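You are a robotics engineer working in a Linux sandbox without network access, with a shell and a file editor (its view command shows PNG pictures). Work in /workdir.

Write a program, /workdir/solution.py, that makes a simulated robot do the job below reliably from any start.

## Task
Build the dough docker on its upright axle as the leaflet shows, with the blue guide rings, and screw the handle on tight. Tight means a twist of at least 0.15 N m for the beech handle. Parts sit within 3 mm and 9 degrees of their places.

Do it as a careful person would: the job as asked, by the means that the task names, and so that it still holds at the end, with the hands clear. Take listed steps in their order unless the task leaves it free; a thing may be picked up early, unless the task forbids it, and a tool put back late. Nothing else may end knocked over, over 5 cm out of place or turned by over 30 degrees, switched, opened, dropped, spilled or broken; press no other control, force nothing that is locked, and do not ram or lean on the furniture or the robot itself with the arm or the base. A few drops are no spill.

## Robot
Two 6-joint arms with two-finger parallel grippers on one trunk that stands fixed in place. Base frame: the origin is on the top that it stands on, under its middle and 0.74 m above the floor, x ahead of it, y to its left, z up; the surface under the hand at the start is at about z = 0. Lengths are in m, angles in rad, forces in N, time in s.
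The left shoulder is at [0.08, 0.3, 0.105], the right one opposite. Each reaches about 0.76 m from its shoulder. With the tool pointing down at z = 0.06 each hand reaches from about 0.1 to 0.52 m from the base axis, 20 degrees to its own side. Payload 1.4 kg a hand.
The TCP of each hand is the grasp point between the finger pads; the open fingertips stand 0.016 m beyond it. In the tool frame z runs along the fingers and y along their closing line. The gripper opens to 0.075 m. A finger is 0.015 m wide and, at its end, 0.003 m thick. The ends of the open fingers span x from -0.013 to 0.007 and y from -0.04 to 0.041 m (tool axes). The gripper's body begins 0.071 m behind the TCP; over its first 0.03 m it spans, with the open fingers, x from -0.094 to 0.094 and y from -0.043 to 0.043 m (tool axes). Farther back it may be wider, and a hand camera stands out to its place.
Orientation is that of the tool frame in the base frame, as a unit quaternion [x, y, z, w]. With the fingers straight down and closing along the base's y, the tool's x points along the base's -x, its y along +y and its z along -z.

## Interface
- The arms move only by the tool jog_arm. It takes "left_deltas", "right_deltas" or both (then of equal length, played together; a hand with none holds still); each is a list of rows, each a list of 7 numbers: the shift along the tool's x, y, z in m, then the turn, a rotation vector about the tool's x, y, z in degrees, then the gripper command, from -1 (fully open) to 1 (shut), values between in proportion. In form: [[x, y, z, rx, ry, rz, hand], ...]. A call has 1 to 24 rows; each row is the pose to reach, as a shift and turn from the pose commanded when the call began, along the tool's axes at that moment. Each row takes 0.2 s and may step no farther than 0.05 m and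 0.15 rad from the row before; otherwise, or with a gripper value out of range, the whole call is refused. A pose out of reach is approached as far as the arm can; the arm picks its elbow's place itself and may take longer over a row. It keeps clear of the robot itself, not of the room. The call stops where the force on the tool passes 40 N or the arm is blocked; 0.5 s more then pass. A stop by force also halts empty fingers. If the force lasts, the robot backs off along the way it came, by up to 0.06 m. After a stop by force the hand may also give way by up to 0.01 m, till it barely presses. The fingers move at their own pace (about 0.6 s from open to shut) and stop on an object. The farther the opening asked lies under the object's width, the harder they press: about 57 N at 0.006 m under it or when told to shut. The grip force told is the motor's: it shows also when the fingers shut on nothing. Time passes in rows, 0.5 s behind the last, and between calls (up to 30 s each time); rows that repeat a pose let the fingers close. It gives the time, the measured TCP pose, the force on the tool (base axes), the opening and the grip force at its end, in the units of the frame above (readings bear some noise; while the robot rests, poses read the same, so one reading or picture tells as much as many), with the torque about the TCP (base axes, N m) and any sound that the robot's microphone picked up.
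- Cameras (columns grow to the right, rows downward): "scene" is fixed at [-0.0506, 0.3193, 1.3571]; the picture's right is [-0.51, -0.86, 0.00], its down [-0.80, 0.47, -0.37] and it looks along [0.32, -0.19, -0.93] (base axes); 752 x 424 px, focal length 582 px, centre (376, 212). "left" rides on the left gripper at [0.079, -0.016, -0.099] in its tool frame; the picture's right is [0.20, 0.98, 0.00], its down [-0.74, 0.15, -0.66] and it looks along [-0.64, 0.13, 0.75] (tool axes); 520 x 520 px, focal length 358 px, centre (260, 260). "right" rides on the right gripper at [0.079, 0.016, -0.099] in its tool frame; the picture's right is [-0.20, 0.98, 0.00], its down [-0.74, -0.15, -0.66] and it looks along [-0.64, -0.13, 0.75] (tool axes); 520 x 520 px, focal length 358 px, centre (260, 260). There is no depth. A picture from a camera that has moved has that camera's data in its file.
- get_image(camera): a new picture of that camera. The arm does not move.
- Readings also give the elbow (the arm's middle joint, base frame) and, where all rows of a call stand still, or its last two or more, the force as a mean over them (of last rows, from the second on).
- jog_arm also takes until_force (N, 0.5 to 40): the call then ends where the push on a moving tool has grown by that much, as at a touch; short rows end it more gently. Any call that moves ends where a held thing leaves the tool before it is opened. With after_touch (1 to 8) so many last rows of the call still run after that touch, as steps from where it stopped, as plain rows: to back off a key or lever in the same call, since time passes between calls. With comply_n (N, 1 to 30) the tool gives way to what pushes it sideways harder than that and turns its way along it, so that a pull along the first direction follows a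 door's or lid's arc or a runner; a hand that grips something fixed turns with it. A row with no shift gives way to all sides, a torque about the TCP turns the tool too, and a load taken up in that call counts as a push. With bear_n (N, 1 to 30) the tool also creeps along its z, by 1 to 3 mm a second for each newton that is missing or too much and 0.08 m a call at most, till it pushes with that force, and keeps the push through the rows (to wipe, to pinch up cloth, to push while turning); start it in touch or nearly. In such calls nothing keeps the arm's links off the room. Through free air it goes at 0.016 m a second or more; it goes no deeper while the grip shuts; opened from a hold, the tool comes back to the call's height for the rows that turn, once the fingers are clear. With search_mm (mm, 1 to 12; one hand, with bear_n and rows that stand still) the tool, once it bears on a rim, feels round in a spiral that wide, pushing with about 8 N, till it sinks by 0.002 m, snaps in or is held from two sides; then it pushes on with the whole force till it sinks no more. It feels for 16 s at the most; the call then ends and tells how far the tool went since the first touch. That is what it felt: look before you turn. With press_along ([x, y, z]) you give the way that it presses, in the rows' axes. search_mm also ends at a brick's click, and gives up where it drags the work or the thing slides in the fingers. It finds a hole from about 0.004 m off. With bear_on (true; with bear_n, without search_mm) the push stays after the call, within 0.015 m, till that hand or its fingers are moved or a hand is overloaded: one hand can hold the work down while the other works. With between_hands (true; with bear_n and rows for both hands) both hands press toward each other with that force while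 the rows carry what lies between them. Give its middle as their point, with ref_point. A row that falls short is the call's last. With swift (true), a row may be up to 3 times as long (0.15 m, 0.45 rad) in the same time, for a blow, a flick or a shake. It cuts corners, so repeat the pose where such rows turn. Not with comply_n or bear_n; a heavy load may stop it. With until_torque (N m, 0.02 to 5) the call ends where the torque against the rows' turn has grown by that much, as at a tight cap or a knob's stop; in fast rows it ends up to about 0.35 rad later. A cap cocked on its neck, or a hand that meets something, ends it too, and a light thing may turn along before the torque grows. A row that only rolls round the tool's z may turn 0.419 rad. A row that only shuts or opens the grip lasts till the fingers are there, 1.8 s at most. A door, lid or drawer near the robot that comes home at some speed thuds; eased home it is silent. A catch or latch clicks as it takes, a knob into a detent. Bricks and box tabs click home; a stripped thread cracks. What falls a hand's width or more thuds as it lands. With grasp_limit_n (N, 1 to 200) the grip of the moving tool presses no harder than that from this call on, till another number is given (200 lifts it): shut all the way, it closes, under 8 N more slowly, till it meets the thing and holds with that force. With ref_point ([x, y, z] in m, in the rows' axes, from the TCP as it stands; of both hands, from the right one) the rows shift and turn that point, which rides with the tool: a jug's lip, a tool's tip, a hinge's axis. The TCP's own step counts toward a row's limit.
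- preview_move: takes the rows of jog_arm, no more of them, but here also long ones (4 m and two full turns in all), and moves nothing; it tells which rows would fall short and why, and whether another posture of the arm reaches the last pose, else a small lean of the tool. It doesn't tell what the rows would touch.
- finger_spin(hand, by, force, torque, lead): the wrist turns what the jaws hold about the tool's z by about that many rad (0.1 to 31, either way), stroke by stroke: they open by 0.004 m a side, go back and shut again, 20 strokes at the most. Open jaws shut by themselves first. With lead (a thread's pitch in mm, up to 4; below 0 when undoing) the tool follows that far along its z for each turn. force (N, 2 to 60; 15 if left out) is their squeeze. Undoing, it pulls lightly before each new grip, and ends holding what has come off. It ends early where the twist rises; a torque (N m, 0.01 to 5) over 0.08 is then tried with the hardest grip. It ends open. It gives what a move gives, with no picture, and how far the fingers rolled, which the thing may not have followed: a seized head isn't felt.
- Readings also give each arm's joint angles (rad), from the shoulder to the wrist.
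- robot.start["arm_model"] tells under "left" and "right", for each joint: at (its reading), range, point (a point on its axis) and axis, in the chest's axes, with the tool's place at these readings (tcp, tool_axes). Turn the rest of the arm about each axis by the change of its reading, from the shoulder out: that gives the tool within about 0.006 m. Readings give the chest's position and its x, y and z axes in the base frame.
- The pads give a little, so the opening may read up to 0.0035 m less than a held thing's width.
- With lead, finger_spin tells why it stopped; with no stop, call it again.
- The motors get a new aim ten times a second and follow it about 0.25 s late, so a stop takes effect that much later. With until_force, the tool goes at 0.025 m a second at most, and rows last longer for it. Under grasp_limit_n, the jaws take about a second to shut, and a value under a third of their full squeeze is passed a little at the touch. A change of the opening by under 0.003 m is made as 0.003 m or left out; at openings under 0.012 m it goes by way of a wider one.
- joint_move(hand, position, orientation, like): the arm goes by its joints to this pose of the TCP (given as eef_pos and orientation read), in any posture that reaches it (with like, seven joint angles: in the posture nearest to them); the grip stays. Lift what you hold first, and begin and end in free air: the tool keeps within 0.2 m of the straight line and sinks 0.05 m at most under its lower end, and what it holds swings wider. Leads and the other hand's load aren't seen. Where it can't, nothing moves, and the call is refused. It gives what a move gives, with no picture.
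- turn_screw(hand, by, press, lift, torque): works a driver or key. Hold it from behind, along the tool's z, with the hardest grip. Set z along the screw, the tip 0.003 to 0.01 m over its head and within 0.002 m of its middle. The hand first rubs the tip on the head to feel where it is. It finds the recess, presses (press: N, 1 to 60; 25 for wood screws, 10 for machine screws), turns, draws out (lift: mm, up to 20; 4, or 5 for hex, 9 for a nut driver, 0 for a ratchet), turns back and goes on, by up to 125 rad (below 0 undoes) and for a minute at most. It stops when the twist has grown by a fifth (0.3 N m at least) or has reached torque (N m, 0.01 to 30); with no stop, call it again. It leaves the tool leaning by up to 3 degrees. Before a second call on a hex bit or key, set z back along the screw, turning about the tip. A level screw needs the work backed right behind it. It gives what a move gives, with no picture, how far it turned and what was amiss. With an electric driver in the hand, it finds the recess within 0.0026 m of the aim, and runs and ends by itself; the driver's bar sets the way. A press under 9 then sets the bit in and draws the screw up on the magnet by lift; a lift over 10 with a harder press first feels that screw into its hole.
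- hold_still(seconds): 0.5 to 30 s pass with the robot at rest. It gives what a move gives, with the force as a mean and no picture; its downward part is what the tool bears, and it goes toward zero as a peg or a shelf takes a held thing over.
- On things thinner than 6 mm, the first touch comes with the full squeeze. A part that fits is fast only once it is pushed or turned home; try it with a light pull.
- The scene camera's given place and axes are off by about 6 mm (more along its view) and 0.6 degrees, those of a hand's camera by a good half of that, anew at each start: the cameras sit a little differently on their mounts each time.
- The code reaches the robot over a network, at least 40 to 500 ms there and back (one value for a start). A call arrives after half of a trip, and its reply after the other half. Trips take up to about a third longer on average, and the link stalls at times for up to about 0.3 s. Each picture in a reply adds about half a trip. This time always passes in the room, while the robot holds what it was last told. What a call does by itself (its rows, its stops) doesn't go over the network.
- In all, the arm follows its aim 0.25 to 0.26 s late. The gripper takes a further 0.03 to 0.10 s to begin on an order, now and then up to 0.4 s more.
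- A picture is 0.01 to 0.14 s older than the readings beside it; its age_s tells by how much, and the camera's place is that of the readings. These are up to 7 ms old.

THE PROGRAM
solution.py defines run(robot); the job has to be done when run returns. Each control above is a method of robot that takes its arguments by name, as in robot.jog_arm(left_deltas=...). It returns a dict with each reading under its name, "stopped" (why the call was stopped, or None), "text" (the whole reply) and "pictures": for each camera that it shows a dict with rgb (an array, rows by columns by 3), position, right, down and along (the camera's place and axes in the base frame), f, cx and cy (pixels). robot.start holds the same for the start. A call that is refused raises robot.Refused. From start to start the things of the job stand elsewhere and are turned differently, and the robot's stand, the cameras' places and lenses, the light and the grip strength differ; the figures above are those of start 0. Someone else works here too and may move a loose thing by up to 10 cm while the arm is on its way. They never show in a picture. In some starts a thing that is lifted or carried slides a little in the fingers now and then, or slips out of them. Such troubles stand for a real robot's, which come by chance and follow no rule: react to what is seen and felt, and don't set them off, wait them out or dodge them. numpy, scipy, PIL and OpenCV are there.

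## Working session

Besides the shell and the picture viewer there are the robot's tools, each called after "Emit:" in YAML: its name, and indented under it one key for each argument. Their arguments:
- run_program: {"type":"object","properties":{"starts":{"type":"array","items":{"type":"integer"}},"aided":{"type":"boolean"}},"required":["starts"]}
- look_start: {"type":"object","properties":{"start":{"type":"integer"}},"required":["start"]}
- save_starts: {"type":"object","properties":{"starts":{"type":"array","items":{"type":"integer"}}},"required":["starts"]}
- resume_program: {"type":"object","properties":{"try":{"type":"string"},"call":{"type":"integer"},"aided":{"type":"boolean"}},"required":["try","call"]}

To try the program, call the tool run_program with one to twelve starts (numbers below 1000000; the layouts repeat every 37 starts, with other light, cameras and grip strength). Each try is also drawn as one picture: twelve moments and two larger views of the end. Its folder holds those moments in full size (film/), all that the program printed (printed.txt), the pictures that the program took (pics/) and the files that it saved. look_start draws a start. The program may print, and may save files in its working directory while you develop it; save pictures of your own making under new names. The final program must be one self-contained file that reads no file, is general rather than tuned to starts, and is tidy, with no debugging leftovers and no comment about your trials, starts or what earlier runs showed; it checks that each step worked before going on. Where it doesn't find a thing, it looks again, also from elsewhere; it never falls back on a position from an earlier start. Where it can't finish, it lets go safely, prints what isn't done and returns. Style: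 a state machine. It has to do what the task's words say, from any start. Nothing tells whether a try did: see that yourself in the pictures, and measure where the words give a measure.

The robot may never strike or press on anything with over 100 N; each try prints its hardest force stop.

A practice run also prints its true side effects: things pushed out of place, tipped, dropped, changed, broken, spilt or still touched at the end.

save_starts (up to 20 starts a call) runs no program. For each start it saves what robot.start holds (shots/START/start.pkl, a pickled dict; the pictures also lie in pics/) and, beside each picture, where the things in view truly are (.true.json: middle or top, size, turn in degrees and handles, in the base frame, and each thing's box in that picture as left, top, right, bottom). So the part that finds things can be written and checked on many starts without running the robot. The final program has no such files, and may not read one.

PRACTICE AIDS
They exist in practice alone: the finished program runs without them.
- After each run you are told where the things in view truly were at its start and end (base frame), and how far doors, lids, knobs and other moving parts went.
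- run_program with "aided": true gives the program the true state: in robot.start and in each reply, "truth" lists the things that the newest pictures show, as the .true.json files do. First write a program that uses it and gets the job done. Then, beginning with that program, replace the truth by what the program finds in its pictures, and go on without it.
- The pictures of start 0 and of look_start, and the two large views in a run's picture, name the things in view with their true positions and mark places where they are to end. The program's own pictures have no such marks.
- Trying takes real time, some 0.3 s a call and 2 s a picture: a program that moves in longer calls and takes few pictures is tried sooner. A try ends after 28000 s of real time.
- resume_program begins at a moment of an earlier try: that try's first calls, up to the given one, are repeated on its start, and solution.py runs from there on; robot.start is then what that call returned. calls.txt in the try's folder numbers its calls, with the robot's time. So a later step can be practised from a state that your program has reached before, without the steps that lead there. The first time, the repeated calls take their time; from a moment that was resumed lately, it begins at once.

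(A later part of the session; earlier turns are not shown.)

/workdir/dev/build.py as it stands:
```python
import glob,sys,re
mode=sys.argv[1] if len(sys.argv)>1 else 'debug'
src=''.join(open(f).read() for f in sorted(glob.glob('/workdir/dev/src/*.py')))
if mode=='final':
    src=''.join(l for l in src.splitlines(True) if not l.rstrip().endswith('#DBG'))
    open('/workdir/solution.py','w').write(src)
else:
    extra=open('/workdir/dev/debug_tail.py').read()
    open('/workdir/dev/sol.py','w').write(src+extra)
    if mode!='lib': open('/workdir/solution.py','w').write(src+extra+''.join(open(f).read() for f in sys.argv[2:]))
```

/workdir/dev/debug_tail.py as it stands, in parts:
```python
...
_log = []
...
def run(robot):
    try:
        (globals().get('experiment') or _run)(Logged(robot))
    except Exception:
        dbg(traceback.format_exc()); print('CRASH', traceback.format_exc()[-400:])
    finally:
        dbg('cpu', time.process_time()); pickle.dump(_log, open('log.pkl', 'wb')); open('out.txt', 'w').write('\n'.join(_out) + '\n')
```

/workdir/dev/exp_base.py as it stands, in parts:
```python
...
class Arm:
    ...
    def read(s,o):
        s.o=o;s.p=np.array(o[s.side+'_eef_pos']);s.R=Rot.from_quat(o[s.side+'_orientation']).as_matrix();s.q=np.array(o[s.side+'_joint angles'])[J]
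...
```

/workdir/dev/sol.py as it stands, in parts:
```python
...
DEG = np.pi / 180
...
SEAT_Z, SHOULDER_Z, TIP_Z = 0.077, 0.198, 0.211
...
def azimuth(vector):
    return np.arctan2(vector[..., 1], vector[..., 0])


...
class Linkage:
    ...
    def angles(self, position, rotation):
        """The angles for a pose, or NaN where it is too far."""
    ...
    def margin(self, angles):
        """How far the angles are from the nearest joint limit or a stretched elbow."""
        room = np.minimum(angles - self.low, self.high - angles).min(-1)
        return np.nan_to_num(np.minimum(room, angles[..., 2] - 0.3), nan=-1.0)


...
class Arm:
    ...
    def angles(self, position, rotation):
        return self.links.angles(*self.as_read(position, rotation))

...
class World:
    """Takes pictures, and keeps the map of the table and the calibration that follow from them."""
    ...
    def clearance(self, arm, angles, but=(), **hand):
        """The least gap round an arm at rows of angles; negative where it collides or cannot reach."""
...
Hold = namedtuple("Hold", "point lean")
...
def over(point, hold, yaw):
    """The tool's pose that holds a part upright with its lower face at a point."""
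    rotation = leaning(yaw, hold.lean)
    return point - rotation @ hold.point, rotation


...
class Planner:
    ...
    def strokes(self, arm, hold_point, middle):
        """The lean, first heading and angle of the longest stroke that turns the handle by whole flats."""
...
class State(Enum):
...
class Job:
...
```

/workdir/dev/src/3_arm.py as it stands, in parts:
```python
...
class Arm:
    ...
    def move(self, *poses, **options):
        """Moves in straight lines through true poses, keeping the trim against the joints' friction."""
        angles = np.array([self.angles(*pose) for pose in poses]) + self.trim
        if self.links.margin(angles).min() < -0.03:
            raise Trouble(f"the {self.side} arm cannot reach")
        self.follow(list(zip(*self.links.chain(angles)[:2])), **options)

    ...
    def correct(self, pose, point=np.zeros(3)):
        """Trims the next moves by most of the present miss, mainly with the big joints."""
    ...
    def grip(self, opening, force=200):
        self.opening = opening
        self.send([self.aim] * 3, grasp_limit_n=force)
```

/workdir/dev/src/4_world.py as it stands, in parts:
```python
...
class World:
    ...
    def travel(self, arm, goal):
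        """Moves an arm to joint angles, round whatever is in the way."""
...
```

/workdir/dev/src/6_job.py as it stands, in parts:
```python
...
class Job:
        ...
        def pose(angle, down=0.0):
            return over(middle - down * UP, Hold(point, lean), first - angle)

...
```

```bash
cd /workdir/dev/src; cat 5_plan.py; cat ../debug_tail.py; cat ../replay.py; cat ../grid.py
```

```text
# ---------------------------------------------------------------- choosing grasps

# How a part sits in the hand: the middle of its lower face in the tool frame, and the lean that sets it upright.
Hold = namedtuple("Hold", "point lean")
# A grasp is a row (turn, lean, tilt). yaw is the hand's heading at the axle; without one, place is
# the (x, y, turn) to which the part must be moved first.
Plan = namedtuple("Plan", "cost arm thing grasp yaw place")

DISC_GRASPS = grid(np.arange(0, 360, 8), [0, 15, 24, 30, 33, 36, 39, 42, 45], [0]) * DEG
HANDLE_GRASPS = grid([0, 180], np.arange(-45, 46, 5), np.arange(-36, 37, 12)) * DEG
ABOVE = 0.05


def opening_for(thing):
    return min(thing.span + (0.03 if thing.kind == "handle" else 0.02), OPENING)


def grasp_pose(thing, grasp, centre=None):
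    """The tool's pose with the part between the pads and the fingertips just clear of the table."""
    centre = thing.centre if centre is None else centre
    turn, lean, tilt = np.moveaxis(grasp, -1, 0)
    rotation = rot(tilt[..., None] * heading(thing.yaw + turn)) @ leaning(thing.yaw + turn, lean)
    handle = thing.kind == "handle"
    position = centre + handle * 0.008 * thing.axis - (not handle) * 0.0065 * np.sin(lean)[..., None] * rotation[..., 0]
    lowest = position[..., 2] + abs(rotation[..., 2, :]) @ [-0.0067, -opening_for(thing) / 2 - 0.003, -0.016]
    floor = centre[2] - thing.height / 2 + (0.003 if handle else 0.0013)
    return position + ((floor - lowest) / rotation[..., 2, 2])[..., None] * rotation[..., 2], rotation


def hold_of(thing, centre, axis, pose):
    """The hold on a part with a given middle and axis; the jaws centre it along their closing line."""
    position, rotation = pose
    across, _, along = -axis @ rotation
    return Hold((centre - axis * thing.length / 2 - position) @ rotation * [1, 0, 1], np.arctan2(across, along))


def upright(hold):
    """The part's axis in the tool frame."""
    return -np.array([np.sin(hold.lean), 0, np.cos(hold.lean)])


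def over(point, hold, yaw):
    """The tool's pose that holds a part upright with its lower face at a point."""
    rotation = leaning(yaw, hold.lean)
    return point - rotation @ hold.point, rotation


def shifted(pose, thing, places):
    """The tool's poses after it has moved a part to places (x, y, turn)."""
    turns = rot(places[..., 2:] * UP)
    return apply(turns, pose[0] - thing.centre * [1, 1, 0]) + places * [1, 1, 0], turns @ pose[1]


class Planner:
    """Finds grasps by which a part can be taken from the table and set on the axle."""

    def __init__(self, world):
        self.world, self.yaws = world, {}

    def gaps(self, arm, pose, thing, *but):
        """The room round the open hand on its way down to poses at the table."""
        return np.min([self.world.clearance(arm, arm.angles(pose[0] + height * UP, pose[1]), but=(thing, "table", *but),
                                            opening=opening_for(thing), load=np.zeros((0, 4))) for height in (0, ABOVE)], 0)

    def axle_yaw(self, arm, thing, hold):
        """The heading nearest to the arm's own at which it can bring a part over the axle and down, or NaN."""
        key = arm.side, thing.kind == "handle", round(hold.lean / DEG)
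        if key not in self.yaws:
            tip = np.append(self.world.stand, TIP_Z)
            yaws = azimuth(tip - arm.base) + np.array(sorted(range(-60, 61, 10), key=abs)) * DEG
            heights = (ABOVE, 0, -0.015 if thing.kind == "handle" else -0.075)
            gaps = np.min([self.world.clearance(arm, arm.angles(*over(tip + height * UP, hold, yaws)), but=("axle",),
                                                opening=OPENING, load=np.zeros((0, 4))) for height in heights], 0)
            self.yaws[key] = yaws[np.argmax(gaps > 0.012)] if gaps.max() > 0.012 else np.nan
        return self.yaws[key]

    def grasps(self, arm, thing, *but):
        """The grasps that have room, the best first, and their costs."""
        grasps = HANDLE_GRASPS if thing.kind == "handle" else DISC_GRASPS
        pose = grasp_pose(thing, grasps)
        gaps, angles = self.gaps(arm, pose, thing, *but), arm.angles(*pose)
        usual = -10 * DEG if thing.kind == "handle" else 33 * DEG
        costs = (-np.minimum(gaps, 0.014) / 0.003 + abs(grasps[:, 1] - usual) * 2.5 + abs(grasps[:, 2]) * 5
                 + abs(angles[:, 4]) - np.minimum(arm.links.margin(angles), 0.15) * 10)
        order = [index for index in np.argsort(costs) if gaps[index] > 0.002]
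        return grasps[order], costs[order]

    def direct(self, arm, thing, *but):
        """The best plan to take a part straight to the axle, or None."""
        for grasp, cost in zip(*self.grasps(arm, thing, *but)):
            yaw = self.axle_yaw(arm, thing, hold_of(thing, thing.centre, thing.axis, grasp_pose(thing, grasp)))
            if np.isfinite(yaw):
                return Plan(cost, arm, thing, grasp, yaw, None)
        return None

    def places(self, arm, thing, pose, builder):
        """Free places (x, y, turn) where a part gripped in a pose can be laid, those handiest for the builder first."""
        cells = grid(np.arange(0.1, 0.6, 0.03), np.arange(-0.45, 0.75, 0.03), [thing.height / 2])
        room = self.world.distances(cells, but=(thing, "table")) - max(thing.span, thing.length) / 2
        costs = abs(norm(cells - builder.base) - 0.33) / 0.05 + norm(cells - thing.centre) / 0.3 - np.minimum(room, 0.06) / 0.015
        best = [index for index in np.argsort(costs) if room[index] > 0.018 and norm(cells[index] - arm.base) < 0.58][:90]
        turns = np.arange(-180, 180, 20) * DEG
        places = (cells[best, None] * [1, 1, 0] + turns[:, None] * UP).reshape(-1, 3)
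        costs = np.repeat(costs[best], len(turns)) + 0.2 * abs(places[:, 2])
        if thing.kind == "handle":
            costs += 3 * np.maximum(abs(wrap(thing.yaw + places[:, 2] - azimuth(places - builder.base))) - 1, 0)
        gaps = self.gaps(arm, shifted(pose, thing, places), thing) if best else costs
        return places[[index for index in np.argsort(costs) if gaps[index] > 0.01]]

    def detour(self, arms, thing, builder):
        """A plan to move a part to where the builder can take it to the axle, or else at least nearer to that."""
        fallback = None
        for arm in arms:
            grasps, costs = self.grasps(arm, thing)
            for grasp, cost in list(zip(grasps, costs))[::max(len(grasps) // 4, 1)]:
                places = self.places(arm, thing, grasp_pose(thing, grasp), builder)
                for place in places[:60:4]:
                    fallback = fallback or Plan(cost, arm, thing, grasp, None, place)
                    if self.direct(builder, Thing(thing.kind, place[:2], thing.yaw + place[2]), thing):
                        return Plan(cost, arm, thing, grasp, None, place)
        return fallback

    def strokes(self, arm, hold_point, middle):
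        """The lean, first heading and angle of the longest stroke that turns the handle by whole flats."""
        yaws = azimuth(middle - arm.base) + np.arange(90, -91, -5) * DEG
        options = []
        for lean in np.arange(45, 101, 5) * DEG:
            angles = arm.angles(*over(middle, Hold(hold_point, lean), yaws))
            gaps = self.world.clearance(arm, angles, but=("axle",), opening=0.06, load=np.zeros((0, 4)))
            ease = np.minimum(np.minimum(gaps * 8, arm.links.margin(angles)), 0.3)
            for steps in (24, 12, 9):
                for first in range(len(yaws) - steps):
                    span = slice(first, first + steps + 1)
                    if ease[span].min() > 0.1 and abs(np.diff(angles[span], axis=0)).max() < 0.22:
                        options.append((steps + ease[span].min() + 0.1 * ease[span].mean(), lean, yaws[first], steps * 5 * DEG))
        if not options:
            raise Trouble("there is no room to turn the handle")
        return max(options)[1:]


import pickle, traceback, time, re
np.set_printoptions(precision=4, suppress=True, linewidth=200)
_out = []
_log = []
def dbg(*a):
    _out.append('[%d] ' % len(_log) + ' '.join(('%.4f' % x if isinstance(x, float) else str(x)) for x in a))
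    if DBG_PRINT: print(_out[-1])
DBG_PRINT = False
class Logged:
    def __init__(s, robot):
        s.r = robot; s.start = robot.start; s.Refused = robot.Refused; _log.clear(); _out.clear(); _log.append(('start', {}, robot.start))
    def __getattr__(s, n):
        f = getattr(s.r, n)
        def g(**k):
            o = f(**k); _log.append((n, k, o))
            odd = [l for l in o.get('text', '').splitlines() if not re.match(r'(clock|left|right|chest|taken|stops so far)', l)]
            if odd: dbg('TEXT', odd)
            return o
        return g
_run = globals().get('run')
def run(robot):
    try:
        (globals().get('experiment') or _run)(Logged(robot))
    except Exception:
        dbg(traceback.format_exc()); print('CRASH', traceback.format_exc()[-400:])
    finally:
        dbg('cpu', time.process_time()); pickle.dump(_log, open('log.pkl', 'wb')); open('out.txt', 'w').write('\n'.join(_out) + '\n')
import pickle,time,sol,glob,sys
from sol import *
class R: pass
def replay(run,upto=None,hook=None):
    d=glob.glob(f'/workdir/runs/{run}*')[0]
    L=pickle.load(open(d+'/log.pkl','rb'));r=R();r.start=L[0][2];w=World(r);w.truth={}
    for i,(n,k,o) in enumerate(L[:upto]):
        for t in o.get('truth') or []: w.truth[(t['name'],round(t['centre'][0],2),round(t['centre'][1],2))]=t
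        if i==0: continue
        if n=='get_image':
            c=k['camera'];cam=w.scene if c=='scene' else w.arms[c=='right'];v=w.view(o['pictures'][c],cam);v.call=i;w.enter(v)
        elif 'left_eef_pos' in o:
            for a in w.arms: a.take(o)
    return w,L
def crop(v,pts,size=70,scale=4,centre=None):
    px=v.project(pts);c=np.round(px.mean(0) if centre is None else v.project(centre)).astype(int)
    M=np.float32([[scale,0,-(c[0]-size/2-0.5)*scale-0.5],[0,scale,-(c[1]-size/2-0.5)*scale-0.5]])
    im=cv2.warpAffine(v.rgb[...,::-1].clip(0,255).astype(np.uint8),M,(size*scale,size*scale),flags=cv2.INTER_CUBIC)
    for p in px: cv2.circle(im,tuple(np.round((p-c+size/2)*scale-0.5).astype(int).tolist()),1,(0,255,0),-1)
    return im
def sheet(ims,cols,name='a.png'):
    ims=list(ims)
    while len(ims)%cols: ims.append(ims[0]*0)
    cv2.imwrite(name,np.vstack([np.hstack(ims[i:i+cols]) for i in range(0,len(ims),cols)]))
import sys,pickle,numpy as np,cv2
# grid.py out.png cols scale files...
out,cols,sc=sys.argv[1],int(sys.argv[2]),float(sys.argv[3])
ims=[]
for f in sys.argv[4:]:
    im=cv2.imread(f);im=cv2.resize(im,None,fx=sc,fy=sc,interpolation=cv2.INTER_AREA if sc<1 else cv2.INTER_CUBIC)
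    cv2.putText(im,f.split('/')[-1][:-4],(5,15),0,0.5,(0,255,255),1);ims.append(im)
h=max(i.shape[0] for i in ims);w=max(i.shape[1] for i in ims)
ims=[cv2.copyMakeBorder(i,0,h-i.shape[0],0,w-i.shape[1],0) for i in ims]
while len(ims)%cols: ims.append(ims[0]*0)
cv2.imwrite(out,np.vstack([np.hstack(ims[i:i+cols]) for i in range(0,len(ims),cols)]))
```

```bash
cd /workdir/dev/src; cat 6_job.py
```

```text
# ---------------------------------------------------------------- the job

class State(Enum):
    SURVEY = auto()
    CHOOSE = auto()
    SEARCH = auto()
    PICK = auto()
    LAY = auto()
    MOUNT = auto()
    SCREW = auto()
    RECOVER = auto()
    FINISH = auto()
    DONE = auto()


# Offsets (along the hand's heading, across it) at which a bore is tried on the axle's tip.
PECKS = 0.0016 * np.array([(0, 0), (1, 0), (-1, 0), (0, 1), (0, -1), (2, 0), (-2, 0), (1.2, 1), (-1.2, 1), (1.2, -1),
                           (-1.2, -1), (3, 0), (-3, 0)])


class Job:
    def __init__(self, robot):
        self.robot, self.world = robot, World(robot)
        self.planner = Planner(self.world)
        self.todo = STACK + ["handle", "screwing"]
        self.arm = self.builder = self.plan = self.hold = self.gripped = self.reference = self.lost_at = None
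        self.calibrated, self.aligned = [], []
        self.searches = self.search_start = self.setbacks = 0

    def run(self):
        state = State.SURVEY
        while state is not State.DONE:
            dbg("==", state.name, self.todo[:1])  #DBG
            try:
                state = getattr(self, state.name.lower())()
            except (Trouble, self.robot.Refused) as trouble:
                print(f"{state.name.lower()}: {trouble}")
                dbg("TROUBLE", trouble)  #DBG
                self.setbacks += 1
                state = State.DONE if state is State.FINISH else State.RECOVER if self.setbacks < 8 else State.FINISH
        print("Not done: " + ", ".join(self.todo) if self.todo else "The docker is built and its handle is tight.")

    # -- looking round

    def survey(self):
        """Raises both arms out of the way, finds the stand and calibrates the arm that is nearer to it."""
        world = self.world
        if not world.views:
            world.look(world.scene)
            for arm in world.arms:
                position, rotation = arm.pose
                side = np.cross(UP, heading(arm.read_angles[0]))
                arm.move(*[(position * [1, 1, 0] + z * UP, rot(-lean * DEG * side) @ rotation) for z, lean in ((0.17, 12), (0.32, 45))])
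        for arm in world.arms:
            self.park(arm)
        world.look(world.scene)
        world.find_stand()
        if world.stand is not None:
            world.find_clutter()
        middle = np.array([0.35, 0.1]) if world.stand is None else world.stand
        self.builder = min(world.arms, key=lambda arm: norm(middle - arm.base[:2]) - 0.08 * arm.mirror[1])
        self.use(self.builder)
        return State.CHOOSE

    def park(self, arm):
        yaw = arm.mirror[1] * 60 * DEG
        self.world.travel(arm, arm.angles(arm.base + 0.2 * heading(yaw) + 0.33 * UP, leaning(yaw, 50 * DEG)))

    def cells(self, middle, radius):
        cells = grid(np.arange(0.0, 0.7, 0.04), np.arange(-0.6, 0.9, 0.04), [0.0])
        return cells[norm(cells[:, :2] - middle) < radius]

    def use(self, arm):
        """Makes an arm the working one. Before its first work it looks over the table, which calibrates it."""
        world = self.world
        if self.arm not in (None, arm):
            self.park(self.arm)
        self.arm = arm
        if arm not in self.calibrated:
            arm.grip(OPENING)
            for looks in (5, 4):
                for _ in range(looks):
                    cells = self.cells(arm.base[:2] + [0.3, 0] if world.stand is None else world.stand, 0.42)
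                    things = [thing.centre for thing in world.things if thing.present]
                    world.look_over(arm, np.vstack([cells, *things]), np.repeat([1.0, 12.0], [len(cells), len(things)]))
                world.calibrate(arm)
            if world.stand is None:
                raise Trouble("the axle's stand is not to be seen")
            self.calibrated.append(arm)
            dbg("things", [(t.kind, len(t.sightings), t.xy.round(3).tolist()) for t in world.things if t.present], (arm.errors / arm.spread).round(1))  #DBG

    def align(self, yaw):
        """Measures the axle's tip from round the pose in which the working arm brings the parts to it."""
        world, arm = self.world, self.arm
        poses = [(35, 0, 0.055, 40), (-35, 0, 0.055, 40), (0, -0.03, 0.065, 36), (0, 0, 0.035, 36), (60, 0, 0.08, 45),
                 (-60, 0, 0.08, 45), (20, 0, 0.09, 42), (-20, 0, 0.09, 42), (0, 0.02, 0.1, 42), (0, 0, 0.06, 45)]
        for count, (turn, ahead, height, lean) in enumerate(poses, 1):
            point = np.append(world.stand, TIP_Z + height) + ahead * heading(yaw)
            goals = arm.angles(point, leaning(yaw + turn * DEG, (lean + np.array([0, 4, 8])) * DEG))
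            for goal in goals[world.clearance(arm, goals) > 0.012][:1]:
                world.travel(arm, goal)
                world.look(arm)
            if count >= 4 and count % 2 == 0 and sum(s.view.camera is arm for s in world.find_tip()) > 3:
                break
        else:
            if len(world.find_tip()) < 3:
                raise Trouble("the axle's tip is not to be seen")
        self.aligned.append(arm)

    def search(self):
        """Looks for the next part again: first where it was lost, then everywhere, in the end with the other hand."""
        world = self.world
        self.searches += 1
        if self.searches > 18:
            raise Trouble(f"no {self.todo[0]} is to be found")
        self.use(self.builder if self.searches < 12 else world.arms[self.builder is world.arms[0]])
        if self.searches == 1:
            self.search_start = len(world.views)
        if self.searches % 6 == 2:
            self.park(self.arm)
            world.look(world.scene)
        else:
            near = self.lost_at is not None and self.searches < 5
            world.look_over(self.arm, self.cells(self.lost_at, 0.13) if near else self.cells(world.stand, 0.5), since=self.search_start)
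        if self.todo[0] == "handle":
            world.find_handle(world.views[self.search_start:])
        return State.CHOOSE

    # -- fetching a part

    def plan_next(self):
        world, planner = self.world, self.planner
        things = [thing for thing in world.things
                  if thing.present and thing.kind == self.todo[0] and norm(thing.xy - world.stand) < 0.55]
        things = sorted(things, key=lambda thing: -len(thing.sightings))[:self.todo.count(self.todo[0])]
        arms = sorted(world.arms, key=lambda arm: arm is not self.builder)
        for arm in arms:
            plans = [plan for thing in things if (plan := planner.direct(arm, thing))]
            if plans:
                return min(plans, key=lambda plan: plan.cost)
        return next((plan for thing in things if (plan := planner.detour(arms, thing, self.builder))), None)

    def choose(self):
        """Chooses the next part, the arm for it and its grasp."""
        self.plan = plan = self.plan_next()
        if plan is None:
            return State.SEARCH
        dbg("plan", plan.arm.side, plan.thing.xy, plan.grasp / DEG, round(plan.cost, 1), plan.yaw, plan.place)  #DBG
        ready = plan.arm in self.calibrated and (plan.yaw is None or plan.arm in self.aligned)
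        self.use(plan.arm)
        if plan.yaw is not None and plan.arm not in self.aligned:
            self.align(plan.yaw)
        return State.PICK if ready else State.CHOOSE

    def lose(self, thing, where):
        thing.present, self.lost_at, self.hold, self.arm.load = False, where[:2], None, np.zeros((0, 4))
        dbg("LOST", thing.kind, where)  #DBG

    def locate(self, thing, centre, view):
        """The part's middle as a close view shows it, or None if it is not where it was thought to be."""
        if thing.kind == "handle":
            place, rating = best_match([view], HANDLE, np.append(thing.xy, thing.yaw)[None], np.array([0.008, 0.008, 15 * DEG]))
            shift = np.append(place[:2] - thing.xy, 0) @ rot(thing.yaw * UP)
            dbg(" handle", rating, shift, wrap(place[2] - thing.yaw) / DEG)  #DBG
            return centre if rating > 0.55 and (abs(shift) < [0.013, 0.007, 1]).all() else None
        moves = np.diag([0.004, 0.004, 0.001, 0, 0, 0])[:3]
        fit = fit_part(view, thing.kind, centre, UP, moves, reaches=(8, 4, 2, 1.5))
        dbg(" fit", ((fit.centre - thing.centre) * 1e3).round(1), fit.quality)  #DBG
        return fit.centre if fit.quality > 0.45 and norm(fit.centre - centre) < 0.008 else None

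    def pick(self):
        """Comes down over the part, measuring it twice on the way, grips it and lifts it."""
        world, (_, arm, thing, grasp, _, _) = self.world, self.plan
        if thing.kind == "handle":
            first = len(world.views)
            for _ in range(2):
                world.look_over(arm, thing.centre + circle(0.05), since=first)
            world.find_handle(world.views[first:])
            latest = world.things[-1]
            if latest.kind != "handle" or latest is thing:
                self.lose(thing, thing.xy)
                return State.CHOOSE
            if norm(latest.xy - thing.xy) > 0.005 or abs(wrap(latest.yaw - thing.yaw)) > 10 * DEG:
                return State.CHOOSE
            thing = latest
            self.plan = self.plan._replace(thing=thing)
        centre = thing.centre
        position, rotation = grasp_pose(thing, grasp)
        arm.opening = opening_for(thing)
        world.travel(arm, arm.angles(position + ABOVE * UP, rotation))
        for heights in ([0.034, 0.02], [0.012, 0.005, 0.0]):
            centre = self.locate(thing, centre, world.look(arm)) if thing.present else None
            if centre is None or not thing.present:
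                self.lose(thing, thing.xy)
                arm.move((position + ABOVE * UP, rotation))
                return State.CHOOSE
            arm.sink(grasp_pose(thing, grasp, centre), heights)
        arm.grip(0.0)
        self.gripped, thing.xy = arm.pose, centre[:2]
        dbg(" shut", arm.width)  #DBG
        if not self.holding():
            arm.grip(opening_for(thing))
            arm.move((position + ABOVE * UP, rotation))
            self.lose(thing, thing.xy)
            raise Trouble(f"the jaws missed the {thing.kind}")
        self.hold, self.searches, thing.present = hold_of(thing, centre, thing.axis, self.gripped), 0, False
        self.reference = self.in_hand(world.picture(arm), self.hold)
        stations = np.linspace(0, thing.length, 7)[1::2] if thing.kind == "handle" else [thing.length / 2]
        arm.load = np.array([[*(self.hold.point + upright(self.hold) * station), thing.span / 2 + 0.002] for station in stations])
        arm.move((self.gripped[0] + ABOVE * UP, self.gripped[1]), step=0.015)
        return State.LAY if self.plan.yaw is None else State.MOUNT

    def holding(self):
        return abs(self.arm.width - self.plan.thing.span) < 0.005

    def dropped(self):
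        """Notes it if the part has left the hand."""
        if self.holding():
            return False
        print(f"The {self.plan.thing.kind} slipped out of the hand.")
        self.lose(self.plan.thing, self.arm.pose[0])
        self.arm.grip(OPENING)
        return True

    def in_hand(self, view, hold):
        """The hold as the hand's camera shows it, and the quality of that measurement."""
        thing, (position, rotation) = self.plan.thing, self.arm.bent(view.reading, self.arm.errors)
        view.hidden[:] = 0
        axis = rotation @ upright(hold)
        moves = np.zeros((4, 6))
        moves[:3, :3], moves[3, 3:] = np.diag([0.003, 0.0007, 0.003]) @ rotation.T, 5 * DEG * rotation[:, 1]
        centre = position + rotation @ hold.point + axis * thing.length / 2
        fit = fit_part(view, thing.kind, centre, axis, moves, reaches=(8, 4, 2, 1.5))
        seen = hold_of(thing, fit.centre, fit.axis, (position, rotation))
        dbg(" in hand", (hold.point * 1e3).round(1), round(hold.lean / DEG, 1), (seen.point * 1e3).round(1), round(seen.lean / DEG, 1), fit.quality)  #DBG
        return seen, fit.quality

    def lay(self):
        """Lays the held part down on a free place."""
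        world, arm, thing = self.world, self.arm, self.plan.thing
        if self.dropped():
            return State.CHOOSE
        places = [self.plan.place] if self.plan.place is not None else self.planner.places(arm, thing, self.gripped, self.builder)
        place = places[0] if len(places) else np.append(thing.xy, 0)
        position, rotation = shifted(self.gripped, thing, place)
        world.travel(arm, arm.angles(position + ABOVE * UP, rotation))
        if self.dropped():
            return State.CHOOSE
        arm.sink((position, rotation), [0.025, 0.012, 0.005, 0.0005])
        arm.grip(opening_for(thing))
        self.hold, arm.load = None, np.zeros((0, 4))
        arm.move((position + ABOVE * UP, rotation))
        world.things.append(Thing(thing.kind, place[:2], thing.yaw + place[2]))
        return State.CHOOSE

    # -- building

    def on_axle(self, height, offset=(0, 0)):
        """The pose that holds the part's lower face at a height over the axle's tip."""
        point = np.append(self.world.tip.xy, TIP_Z + height) + rot(self.plan.yaw * UP) @ [*offset, 0]
        return over(point, self.hold, self.plan.yaw)

    def peck(self, offset):
        """Lowers the part onto the tip with a light push, and tells how far below the tip it has got."""
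        arm, pose = self.arm, self.on_axle(0, offset)
        arm.move(self.on_axle(0.018, offset), step=0.012)
        arm.sink(pose, [0.013, 0.008, 0.004], self.hold.point)
        arm.move(self.on_axle(-0.013, offset), step=0.004)
        dbg(" peck", offset * 1e3, (arm.miss(pose, self.hold.point) @ rot(self.plan.yaw * UP) * 1e3).round(1))  #DBG
        return arm.miss(pose, self.hold.point)[2]

    def mount(self):
        """Brings the part over the axle, finds the tip with its bore, slides it on and lets go."""
        world, arm, thing = self.world, self.arm, self.plan.thing
        if self.dropped():
            return State.CHOOSE
        world.travel(arm, arm.angles(*self.on_axle(ABOVE)))
        arm.sink(self.on_axle(0), [0.035, 0.022], self.hold.point)
        if self.dropped():
            return State.CHOOSE
        view = world.picture(arm)
        self.in_hand(view, self.hold)
        tip, shift = np.append(world.tip.xy, TIP_Z), np.zeros(2)
        sighting = sight_tip(view, tip, min(TIP_Z - world.seat, 0.04), 0.004)
        if sighting:
            ray = view.ray(sighting.pixel)
            shift[1] = (view.position + ray * (ray @ (tip - view.position)) - tip) @ np.cross(UP, heading(self.plan.yaw))
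        dbg(" tip", shift * 1e3, sighting and (sighting.pixel - view.project(tip)).round(1))  #DBG
        level = self.peck(shift + [0, 0.008]) if thing.kind == "handle" else 0.0
        for offset in PECKS + shift:
            depth = self.peck(offset) - level
            if self.dropped():
                return State.CHOOSE
            if thing.kind == "handle" and depth > 0.0035:
                return self.leave_handle(offset, depth + level)
            if thing.kind != "handle" and depth > 0.006 and self.slide(offset):
                return State.CHOOSE
        arm.move(self.on_axle(ABOVE), step=0.012)
        raise Trouble(f"the {thing.kind} does not go on the axle")

    def slide(self, offset):
        """Guides a disc down the axle as far as the hand fits, lets go and checks that it lies in its place."""
        world, arm, thing = self.world, self.arm, self.plan.thing
        low = max(world.seat + 0.002 - TIP_Z, -0.07 - thing.length / 2)
        arm.move(self.on_axle(low, offset), step=0.008)
        dbg(" low", (arm.miss(self.on_axle(low, offset)) * 1e3).round(1))  #DBG
        if arm.miss(self.on_axle(low, offset))[2] < -0.007 or not self.holding():
            return False
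        arm.grip(opening_for(thing))
        arm.load = np.zeros((0, 4))
        arm.move(self.on_axle(world.seat + 0.055 - TIP_Z), step=0.015)
        centre = np.append(world.tip.xy, world.seat + thing.length / 2)
        fit = fit_part(world.picture(arm), thing.kind, centre, UP, np.diag([0.001, 0.001, 0.002, 0, 0, 0])[:3], reaches=(6, 3, 2, 1.5))
        dbg(" seat", ((fit.centre - centre) * 1e3).round(1), fit.quality)  #DBG
        arm.move(self.on_axle(ABOVE), step=0.02)
        world.seat, self.hold, self.setbacks = world.seat + thing.length, None, 0
        self.todo.pop(0)
        return True

    def leave_handle(self, offset, depth):
        """Lets go of the handle where it stands on the tip, and draws the hand back."""
        arm, (position, rotation) = self.arm, self.on_axle(-depth, offset)
        arm.move((position, rotation))
        arm.grip(0.06)
        self.hold, arm.load, self.world.axle_top, self.setbacks = None, np.zeros((0, 4)), TIP_Z + HANDLE_LENGTH, 0
        self.todo.pop(0)
        arm.move((position - 0.06 * rotation[:, 2], rotation), step=0.015)
        return State.SCREW

    def screw(self):
        """Turns the handle in strokes till it is so tight that its corners force the jaws apart."""
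        world, arm = self.world, self.arm
        middle, point = np.append(world.tip.xy, TIP_Z + 0.042), np.array([0, 0, 0.004])
        lean, first, stroke = self.planner.strokes(arm, point, middle)
        dbg("strokes", lean / DEG, first / DEG, stroke / DEG)  #DBG

        def pose(angle, down=0.0):
            return over(middle - down * UP, Hold(point, lean), first - angle)

        position, rotation = pose(0)
        arm.opening = 0.06
        world.travel(arm, arm.angles(position - 0.06 * rotation[:, 2], rotation))
        arm.move(pose(0), step=0.015)
        turned, widths, twists, tight = 0.0, [], [], False
        while not tight and turned < 9 * 2 * np.pi:
            arm.correct(pose(0), point)
            arm.move(pose(0))
            arm.grip(0.0, force=32)
            if abs(arm.width - HANDLE_FLATS) > 0.005:
                break
            widths.append(arm.width)
            row = []  #DBG
            for angle in np.arange(15 * DEG, stroke + 0.01, 15 * DEG):
                arm.move(*[pose(angle - back * DEG, 0.004) for back in (10, 5, 0)], turn=0.07)
                twists.append(arm.moment[2])
                twist, turned = twists[-1] - np.median(twists), turned + 15 * DEG
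                tight = arm.width > np.median(widths) + 0.0008 and twist > 0.22
                row.append((round(arm.width * 1e3, 1), round(float(twists[-1]), 2)))  #DBG
                if tight:
                    break
            dbg(" stroke", round(turned / DEG), (arm.miss(pose(angle), point) * 1e3).round(1), round(widths[-1] * 1e3, 1), row)  #DBG
            arm.grip(0.06)
            if not tight:
                arm.move(*[pose(back) for back in np.arange(angle, -0.01, -5 * DEG)])
        position, rotation = arm.pose
        arm.move((position - 0.06 * rotation[:, 2], rotation), step=0.015)
        if not tight:
            raise Trouble("the handle does not get tight")
        print(f"The handle took {turned / 2 / np.pi:.1f} turns and a twist of {twist:.2f} N m.")
        self.todo.pop(0)
        return State.FINISH

    # -- ending

    def recover(self):
        """Gets the hand clear after a setback, and takes the job up where it stands."""
        if self.builder not in self.calibrated:
            return State.SURVEY
        if self.hold is not None:
            self.plan = self.plan._replace(yaw=None, place=None)
            return State.LAY
        self.park(self.arm)
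        return State.SCREW if self.todo[0] == "screwing" else State.CHOOSE

    def finish(self):
        """Lays down what is still held and takes the hand away."""
        if self.hold is not None:
            self.plan = self.plan._replace(yaw=None, place=None)
            self.lay()
        if self.arm is not None:
            self.park(self.arm)
        return State.DONE


def run(robot):
    Job(robot).run()
```

```bash
cd /workdir/runs; ls; cd 014*; ls | head; tail -n 60 out.txt | cut -c1-220; tail -n 30 calls.txt | cut -c1-160
```

```text
002_start1
004_start0
005_start0
006_start0
006_start37
006_start74
007_start0
008_start0
009_start0
010_start0
011_start0
012_start0
013_start0
014_start0
calls.txt
film
film.png
log.pkl
out.txt
pics
printed.txt
solution.py
[377]    sink 0.0200 [-0.6 -0.8 -0. ]
[378]  handle 0.6558 [0.0055 0.003  0.    ] 2.6571
[381]    sink 0.0000 [-0.1  0.7 -0.8]
[382]  shut 0.0242
[383]  in hand [-39.6   0.   24.6] -65.1000 [-37.8   0.   28.7] -50.2000 0.4762
[384] == LAY ['handle']
[390]    sink 0.0005 [ 0.4  0.2 -1.2]
[392] == CHOOSE ['handle']
[392] plan left [0.37 0.21] [0. 5. 0.] -5.4000 -0.7429 None
[392] == PICK ['handle']
[398] handle [ 0.3693  0.2116 59.5333] 0.9922
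[400]  handle 0.9579 [ 0.0028 -0.0028  0.    ] -0.8000
[402]    sink 0.0200 [-0.6 -0.8 -0.6]
[403]  handle 0.9021 [-0.0007 -0.0045  0.    ] -3.3000
[406]    sink 0.0000 [-0.5  0.5 -0.3]
[407]  shut 0.0242
[408]  in hand [44.3  0.   0.1] 94.9000 [45.2 -0.  -0.6] 97.3000 0.6071
[409] == MOUNT ['handle']
[413]    sink 0.0220 [-0.  -0.5  0.1]
[414]  in hand [44.3  0.   0.1] 94.9000 [45.4 -0.  -1. ] 97.2000 0.7262
[414]  tip [0. 0.] None
[418]    sink 0.0040 [ 0.3 -0.1 -0.7]
[419]  peck [0. 8.] [-2.8  0.  -1.4]
[423]    sink 0.0040 [ 0.1 -0.2 -0.6]
[424]  peck [0. 0.] [-1.1  0.1 -1.5]
[428]    sink 0.0040 [ 0.8 -1.  -2.1]
[429]  peck [1.6 0. ] [-0.6 -0.   4.8]
[432] == SCREW ['screwing']
[432] strokes 65.0000 17.4351 120.0000
[432] TROUBLE the left arm has no free way
[432] == RECOVER ['screwing']
[434] == SCREW ['screwing']
[434] strokes 65.0000 17.4351 120.0000
[434] TROUBLE the left arm has no free way
[434] == RECOVER ['screwing']
[435] == SCREW ['screwing']
[435] strokes 65.0000 17.4351 120.0000
[435] TROUBLE the left arm has no free way
[435] == RECOVER ['screwing']
[436] == SCREW ['screwing']
[436] strokes 65.0000 17.4351 120.0000
[436] TROUBLE the left arm has no free way
[436] == RECOVER ['screwing']
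[437] == SCREW ['screwing']
[437] strokes 65.0000 17.4351 120.0000
[437] TROUBLE the left arm has no free way
[437] == RECOVER ['screwing']
[438] == SCREW ['screwing']
[438] strokes 65.0000 17.4351 120.0000
[438] TROUBLE the left arm has no free way
[438] == RECOVER ['screwing']
[439] == SCREW ['screwing']
[439] strokes 65.0000 17.4351 120.0000
[439] TROUBLE the left arm has no free way
[439] == RECOVER ['screwing']
[440] == SCREW ['screwing']
[440] strokes 65.0000 17.4351 120.0000
[440] TROUBLE the left arm has no free way
[440] == FINISH ['screwing']
[441] cpu 31.5965
411 554.2 s jog_arm
412 555.0 s jog_arm
413 555.1 s get_image
414 556.0 s jog_arm
415 556.9 s jog_arm
416 557.7 s jog_arm
417 558.5 s jog_arm
418 560.2 s jog_arm
419 561.4 s jog_arm
420 562.2 s jog_arm
421 563.1 s jog_arm
422 563.9 s jog_arm
423 565.6 s jog_arm
424 566.9 s jog_arm
425 567.7 s jog_arm
426 568.6 s jog_arm
427 569.4 s jog_arm
428 571.0 s jog_arm
429 571.9 s jog_arm
430 573.3 s jog_arm
431 574.9 s jog_arm
432 576.9 s jog_arm
433 581.5 s jog_arm
434 582.5 s jog_arm
435 583.5 s jog_arm
436 584.5 s jog_arm
437 585.4 s jog_arm
438 586.4 s jog_arm
439 587.4 s jog_arm
440 588.4 s jog_arm
```

```bash
cd /workdir/dev; cat > snap.py <<'EOF'
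# snap.py RUN CALL : rebuilds the Job of an earlier try at the last state boundary with <= CALL calls made; writes state.pkl
import sys,glob,pickle,types,io
class Halt(BaseException): pass
class Refused(Exception): pass
class Replay:
    def __init__(s,L): s.L=L;s.i=0;s.start=L[0][2];s.Refused=Refused
    def __getattr__(s,n):
        if n.startswith('__'): raise AttributeError(n)
        def g(**k):
            s.i+=1
            if s.i>=len(s.L): raise Halt()
            assert s.L[s.i][0]==n,(s.i,n,s.L[s.i][0])
            o=s.L[s.i][2]
            if 'refused' in o: raise Refused(o['refused'])
            return o
        return g
def folder(run):
    return sorted(glob.glob(f'/workdir/runs/{run}*'))[0]
def build(run,call):
    d=folder(run);L=pickle.load(open(d+'/log.pkl','rb'))
    m=types.ModuleType('snapmod');sys.modules['snapmod']=m;exec(compile(open(d+'/solution.py').read(),d+'/solution.py','exec'),m.__dict__)
    r=Replay(L);got={}
    import os
    if os.path.exists(d+'/state_in.pkl'):
        job,first=load(d+'/state_in.pkl',m.__dict__,r)
    else: job,first=m.Job(r),None
    def dbg(*a):
        if a[0]=='==' and r.i>=call:
            got['state']=a[1];raise Halt()
        if a[0]=='things' or a[0]=='==': pass
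    m.dbg=dbg
    oview=m.World.view
    def view(s,*a,**k):
        v=oview(s,*a,**k);v.call=r.i;return v
    m.World.view=view
    try: job.run(*([m.State[first]] if first else []))
    except Halt: pass
    return job,got.get('state'),r,L
class P(pickle.Pickler):
    def persistent_id(s,o): return 'robot' if isinstance(o,Replay) else None
def load(path,space,robot):
    class U(pickle.Unpickler):
        def find_class(s,mod,name): return space[name] if mod=='snapmod' else super().find_class(mod,name)
        def persistent_load(s,p): return robot
    return U(open(path,'rb')).load()
def current(run,call):
    """The Job of an earlier try, in the classes of the current sol.py."""
    import sol
    job,state,r,L=build(run,call);b=io.BytesIO();P(b).dump((job,state));open('/tmp/cur.pkl','wb').write(b.getvalue())
    job,state=load('/tmp/cur.pkl',sol.__dict__,r);return job,state,r,L
if __name__=='__main__':
    job,state,r,L=build(sys.argv[1],int(sys.argv[2]))
    P(open('/workdir/dev/state.pkl','wb')).dump((job,state));print('state',state,'after call',r.i,job.todo)
EOF
cat > resume.py <<'EOF'


def experiment(robot):
    import shutil
    shutil.copy('/workdir/dev/state.pkl', 'state_in.pkl')
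    class U(pickle.Unpickler):
        def find_class(s, mod, name): return globals()[name] if mod == 'snapmod' else super().find_class(mod, name)
        def persistent_load(s, p): return robot
    job, state = U(open('state_in.pkl', 'rb')).load()
    fresh = Job(robot)
    for old, new in [(job, fresh), (job.world, fresh.world), *zip(job.world.arms, fresh.world.arms)]:
        for k, v in new.__dict__.items():
            old.__dict__.setdefault(k, v)
    job.run(State[state])
EOF
python - <<'EOF'
import re
p='/workdir/dev/src/6_job.py';s=open(p).read()
s=s.replace("""    def run(self):
        state = State.SURVEY
""","""    def run(self, state=State.SURVEY):
""")
open(p,'w').write(s)
p='/workdir/dev/debug_tail.py';s=open(p).read()
s=s.replace("""            o = f(**k); _log.append((n, k, o))
""","""            try: o = f(**k)
            except s.Refused as e:
                _log.append((n, k, {'refused': str(e)})); raise
            _log.append((n, k, o))
""")
open(p,'w').write(s)
EOF
python build.py lib; time python snap.py 014 432; ls -la state.pkl
```

```text
screw: the left arm has no free way
state SCREW after call 433 ['screwing']
-rw-r--r-- 1 agent agent 207688259 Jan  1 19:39 state.pkl
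real	0m36.060s
user	0m49.055s
sys	0m1.455s
```

```bash
cd /workdir/dev; python snap.py 014 431; cat > t21.py <<'EOF'
import snap,sol
from sol import *
job,state=snap.load('state.pkl',sol.__dict__,None)
w,arm=job.world,job.arm
middle, point = np.append(w.tip.xy, TIP_Z + 0.042), np.array([0, 0, 0.004])
print(job.planner.strokes(arm,point,middle), azimuth(middle-arm.base)/DEG)
for lean in (55,65,75):
  for yaw in range(20,-111,-10):
    p,r=over(middle,Hold(point,lean*DEG),yaw*DEG)
    A=np.array([arm.angles(p-b*r[:,2],r) for b in (0,0.03,0.045,0.06)])
    print(lean,yaw,arm.links.margin(A).round(2),w.clearance(arm,A).round(3),(A[0]/DEG).round(0))
print(arm.links.low/DEG,arm.links.high/DEG)
EOF
python t21.py
```

```text
state SCREW after call 431 ['screwing']
(np.float64(1.1344640137963142), np.float64(0.30428072971428377), 2.0943951023931953) -42.565998400210596
55 20 [ 0.05 -0.15 -0.27 -0.42] [ 0.002 -1.    -1.    -1.   ] [-59.  20.  45.  99.  54.  72.]
55 10 [ 0.35  0.19  0.1  -0.  ] [ 0.002  0.015  0.022 -1.   ] [-58.  11.  58.  82.  50.  56.]
55 0 [0.58 0.44 0.37 0.29] [0.002 0.015 0.022 0.031] [-57.   4.  68.  69.  43.  42.]
55 -10 [0.74 0.62 0.56 0.5 ] [0.003 0.015 0.022 0.031] [-55.  -2.  75.  60.  35.  30.]
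55 -20 [0.84 0.74 0.69 0.64] [0.003 0.015 0.022 0.031] [-52.  -6.  80.  54.  25.  20.]
55 -30 [0.9  0.81 0.77 0.72] [0.003 0.015 0.022 0.032] [-48.  -8.  83.  50.  15.  11.]
55 -40 [0.93 0.84 0.8  0.75] [0.003 0.015 0.023 0.032] [-44.  -9.  84.  49.   3.   3.]
55 -50 [0.92 0.84 0.79 0.74] [0.003 0.016 0.023 0.032] [-40.  -9.  84.  49.  -8.  -6.]
55 -60 [0.89 0.79 0.74 0.69] [0.003 0.016 0.023 0.032] [-36.  -7.  82.  51. -20. -14.]
55 -70 [0.81 0.7  0.65 0.59] [0.003 0.016 0.023 0.032] [-33.  -4.  79.  55. -30. -23.]
55 -80 [0.68 0.56 0.49 0.43] [0.004 0.016 0.023 0.032] [-30.   0.  73.  63. -39. -34.]
55 -90 [0.5  0.35 0.27 0.18] [0.004 0.016 0.023 0.033] [-28.   6.  65.  73. -47. -47.]
55 -100 [ 0.24  0.05 -0.05 -0.16] [ 0.004  0.016 -1.    -1.   ] [-27.  14.  53.  88. -52. -62.]
55 -110 [-0.1  -0.34 -1.   -1.  ] [-1. -1. -1. -1.] [-26.  25.  37. 107. -55. -79.]
65 20 [ 0.17 -0.07 -0.2  -0.34] [ 0.004 -1.    -1.    -1.   ] [-63.  17.  54.  92.  64.  73.]
65 10 [0.5  0.38 0.27 0.15] [0.004 0.016 0.024 0.035] [-62.   6.  70.  69.  60.  53.]
65 0 [0.63 0.57 0.55 0.52] [0.004 0.016 0.025 0.035] [-60.  -2.  81.  53.  52.  37.]
65 -10 [0.8  0.74 0.71 0.68] [0.004 0.016 0.025 0.035] [-58.  -8.  89.  43.  42.  25.]
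65 -20 [1.01 0.95 0.92 0.89] [0.004 0.016 0.025 0.035] [-54. -13.  93.  37.  30.  16.]
65 -30 [1.13 1.1  1.05 1.  ] [0.004 0.016 0.025 0.036] [-49. -15.  96.  34.  18.   9.]
65 -40 [1.11 1.1  1.08 1.03] [0.004 0.017 0.025 0.036] [-44. -17.  98.  33.   4.   2.]
65 -50 [1.12 1.11 1.07 1.02] [0.005 0.017 0.025 0.036] [-39. -16.  97.  33. -10.  -4.]
65 -60 [1.13 1.08 1.03 0.98] [0.005 0.017 0.025 0.036] [-34. -14.  95.  35. -23. -11.]
65 -70 [0.91 0.85 0.82 0.79] [0.005 0.017 0.026 0.036] [-30. -11.  92.  39. -36. -19.]
65 -80 [0.72 0.66 0.63 0.6 ] [0.005 0.017 0.026 0.036] [-27.  -6.  86.  46. -47. -29.]
65 -90 [0.56 0.51 0.49 0.39] [0.005 0.017 0.026 0.037] [-25.   1.  78.  58. -56. -42.]
65 -100 [ 0.42  0.2   0.08 -0.05] [ 0.005  0.018  0.026 -1.   ] [-23.  10.  65.  77. -62. -61.]
65 -110 [-0.04 -0.3  -0.44 -0.6 ] [-1. -1. -1. -1.] [-23.  23.  46. 104. -65. -83.]
75 20 [ 0.24 -0.07 -0.25 -0.42] [ 0.005 -1.    -1.    -1.   ] [-66.  15.  63.  85.  74.  74.]
75 10 [0.33 0.28 0.26 0.24] [0.005 0.017 0.026 0.038] [-65.   1.  83.  51.  69.  44.]
75 0 [0.49 0.42 0.38 0.35] [0.005 0.017 0.027 0.038] [-63.  -7.  94.  33.  60.  28.]
75 -10 [0.7  0.62 0.58 0.53] [0.006 0.017 0.027 0.038] [-60. -13. 101.  23.  48.  18.]
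75 -20 [0.93 0.86 0.82 0.78] [0.006 0.017 0.027 0.039] [-56. -18. 106.  19.  35.  11.]
75 -30 [0.92 0.89 0.88 0.88] [0.006 0.017 0.027 0.039] [-51. -21. 109.  17.  20.   6.]
75 -40 [0.9  0.87 0.86 0.85] [0.006 0.018 0.027 0.032] [-45. -22. 110.  16.   5.   2.]
75 -50 [0.9  0.87 0.86 0.86] [0.006 0.018 0.027 0.033] [-38. -22. 110.  16. -11.  -3.]
75 -60 [0.93 0.91 0.9  0.9 ] [0.006 0.018 0.028 0.039] [-33. -20. 108.  17. -27.  -7.]
75 -70 [0.82 0.75 0.71 0.66] [0.006 0.018 0.028 0.039] [-28. -16. 105.  20. -41. -13.]
75 -80 [0.6  0.52 0.48 0.44] [0.007 0.018 0.028 0.04 ] [-24. -11.  99.  25. -53. -20.]
75 -90 [0.42 0.35 0.31 0.28] [0.007 0.019 0.028 0.04 ] [-22.  -4.  91.  37. -64. -32.]
75 -100 [ 0.27  0.24  0.18 -0.02] [ 0.007  0.019  0.028 -1.   ] [-21.   6.  77.  62. -72. -54.]
75 -110 [-0.03 -0.4  -0.57 -0.72] [-1. -1. -1. -1.] [-20.  22.  53. 104. -76. -90.]
[-172.9904  -88.0049  -11.7532  -74.2359  -87.9939 -118.004 ] [148.0098 117.9952 161.2468 101.7642  88.0061 117.9961]
```

```bash
cd /workdir/dev; python - <<'EOF'
p='/workdir/dev/src/6_job.py';s=open(p).read()
s=s.replace("""        position, rotation = pose(0)
        arm.opening = 0.06
        world.travel(arm, arm.angles(position - 0.06 * rotation[:, 2], rotation))
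        arm.move(pose(0), step=0.015)
        turned, widths, twists, tight = 0.0, [], [], False
        while not tight and turned < 9 * 2 * np.pi:
            arm.correct(pose(0), point)
""","""        def swing(start, end):
            arm.move(*[pose(angle) for angle in np.linspace(start, end, 25)])

        position, rotation = pose(stroke / 2)
        arm.opening, outside = 0.06, (position - 0.06 * rotation[:, 2], rotation)
        world.travel(arm, arm.angles(*outside))
        arm.move((position, rotation), step=0.015)
        angle, turned, widths, twists, tight = stroke / 2, 0.0, [], [], False
        while not tight and turned < 9 * 2 * np.pi:
            swing(angle, 0)
            angle = 0
            arm.correct(pose(0), point)
""")
s=s.replace("""            arm.grip(0.06)
            if not tight:
                arm.move(*[pose(back) for back in np.arange(angle, -0.01, -5 * DEG)])
        position, rotation = arm.pose
        arm.move((position - 0.06 * rotation[:, 2], rotation), step=0.015)
""","""            arm.grip(0.06)
        arm.grip(0.06)
        swing(angle, stroke / 2)
        arm.move(outside, step=0.015)
""")
open(p,'w').write(s)
EOF
python build.py debug resume.py
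```

```text
(no output)
```

Emit:
resume_program:
  try: "014_start0"
  call: 431
  aided: true

```text
start 0: the program ran to its end; ended at 864 s after 157 calls; force stops 0; side effects: none; picture: runs/015_start0/film.png
truly, at the start (base frame, m): blue guide ring middle [0.329, 0.146, 0.006], turned -178.0 degrees; white studded wheel middle [0.357, -0.271, 0.007], turned 144.0 degrees; black spacer middle [0.458, -0.037, 0.006], turned 133.0 degrees; white studded wheel middle [0.176, 0.12, 0.007], turned 116.0 degrees; black spacer middle [0.087, 0.005, 0.006], turned 108.0 degrees; white studded wheel middle [0.247, 0.203, 0.007], turned 8.0 degrees; black spacer middle [0.554, -0.016, 0.006], turned 141.0 degrees; white studded wheel middle [0.242, -0.009, 0.007], turned -172.0 degrees; blue guide ring middle [0.31, -0.152, 0.006], turned -151.0 degrees; brass collar middle [0.464, 0.229, 0.005], turned -63.0 degrees; beech handle middle [0.427, 0.143, 0.015], turned 158.0 degrees; red guide ring middle [0.435, 0.32, 0.006], turned 90.0 degrees; yellow turmeric pot middle [0.425, -0.39, 0.021], turned 0.0 degrees; brown cumin pot middle [0.345, -0.385, 0.021], turned 0.0 degrees; white salt pot middle [0.505, -0.385, 0.021], turned 0.0 degrees; red guide ring middle [0.48, -0.18, 0.006], turned 90.0 degrees
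truly, at the end (base frame, m): blue guide ring middle [0.355, 0.031, 0.182], turned 167.0 degrees; white studded wheel middle [0.354, 0.03, 0.12], turned 76.0 degrees; white studded wheel middle [0.354, 0.031, 0.144], turned -94.0 degrees; white studded wheel middle [0.354, 0.03, 0.095], turned -155.0 degrees; blue guide ring middle [0.355, 0.03, 0.082], turned -130.0 degrees; brass collar middle [0.355, 0.031, 0.192], turned -103.0 degrees; beech handle middle [0.355, 0.03, 0.236], turned 134.0 degrees; red chilli pot middle [0.285, -0.46, 0.021], turned 0.0 degrees; black mustard pot middle [0.265, -0.38, 0.021], turned 0.0 degrees; brown cumin pot middle [0.345, -0.385, 0.021], turned 0.0 degrees; beige coriander pot middle [0.37, -0.46, 0.021], turned 0.0 degrees; round wooden spice caddy middle [0.375, -0.63, 0.017], turned -90.0 degrees; yellow turmeric pot middle [0.425, -0.39, 0.021], turned 0.0 degrees; green fennel pot middle [0.455, -0.46, 0.021], turned 0.0 degrees
The handle took 4.0 turns and a twist of 0.60 N m.
The docker is built and its handle is tight.
```

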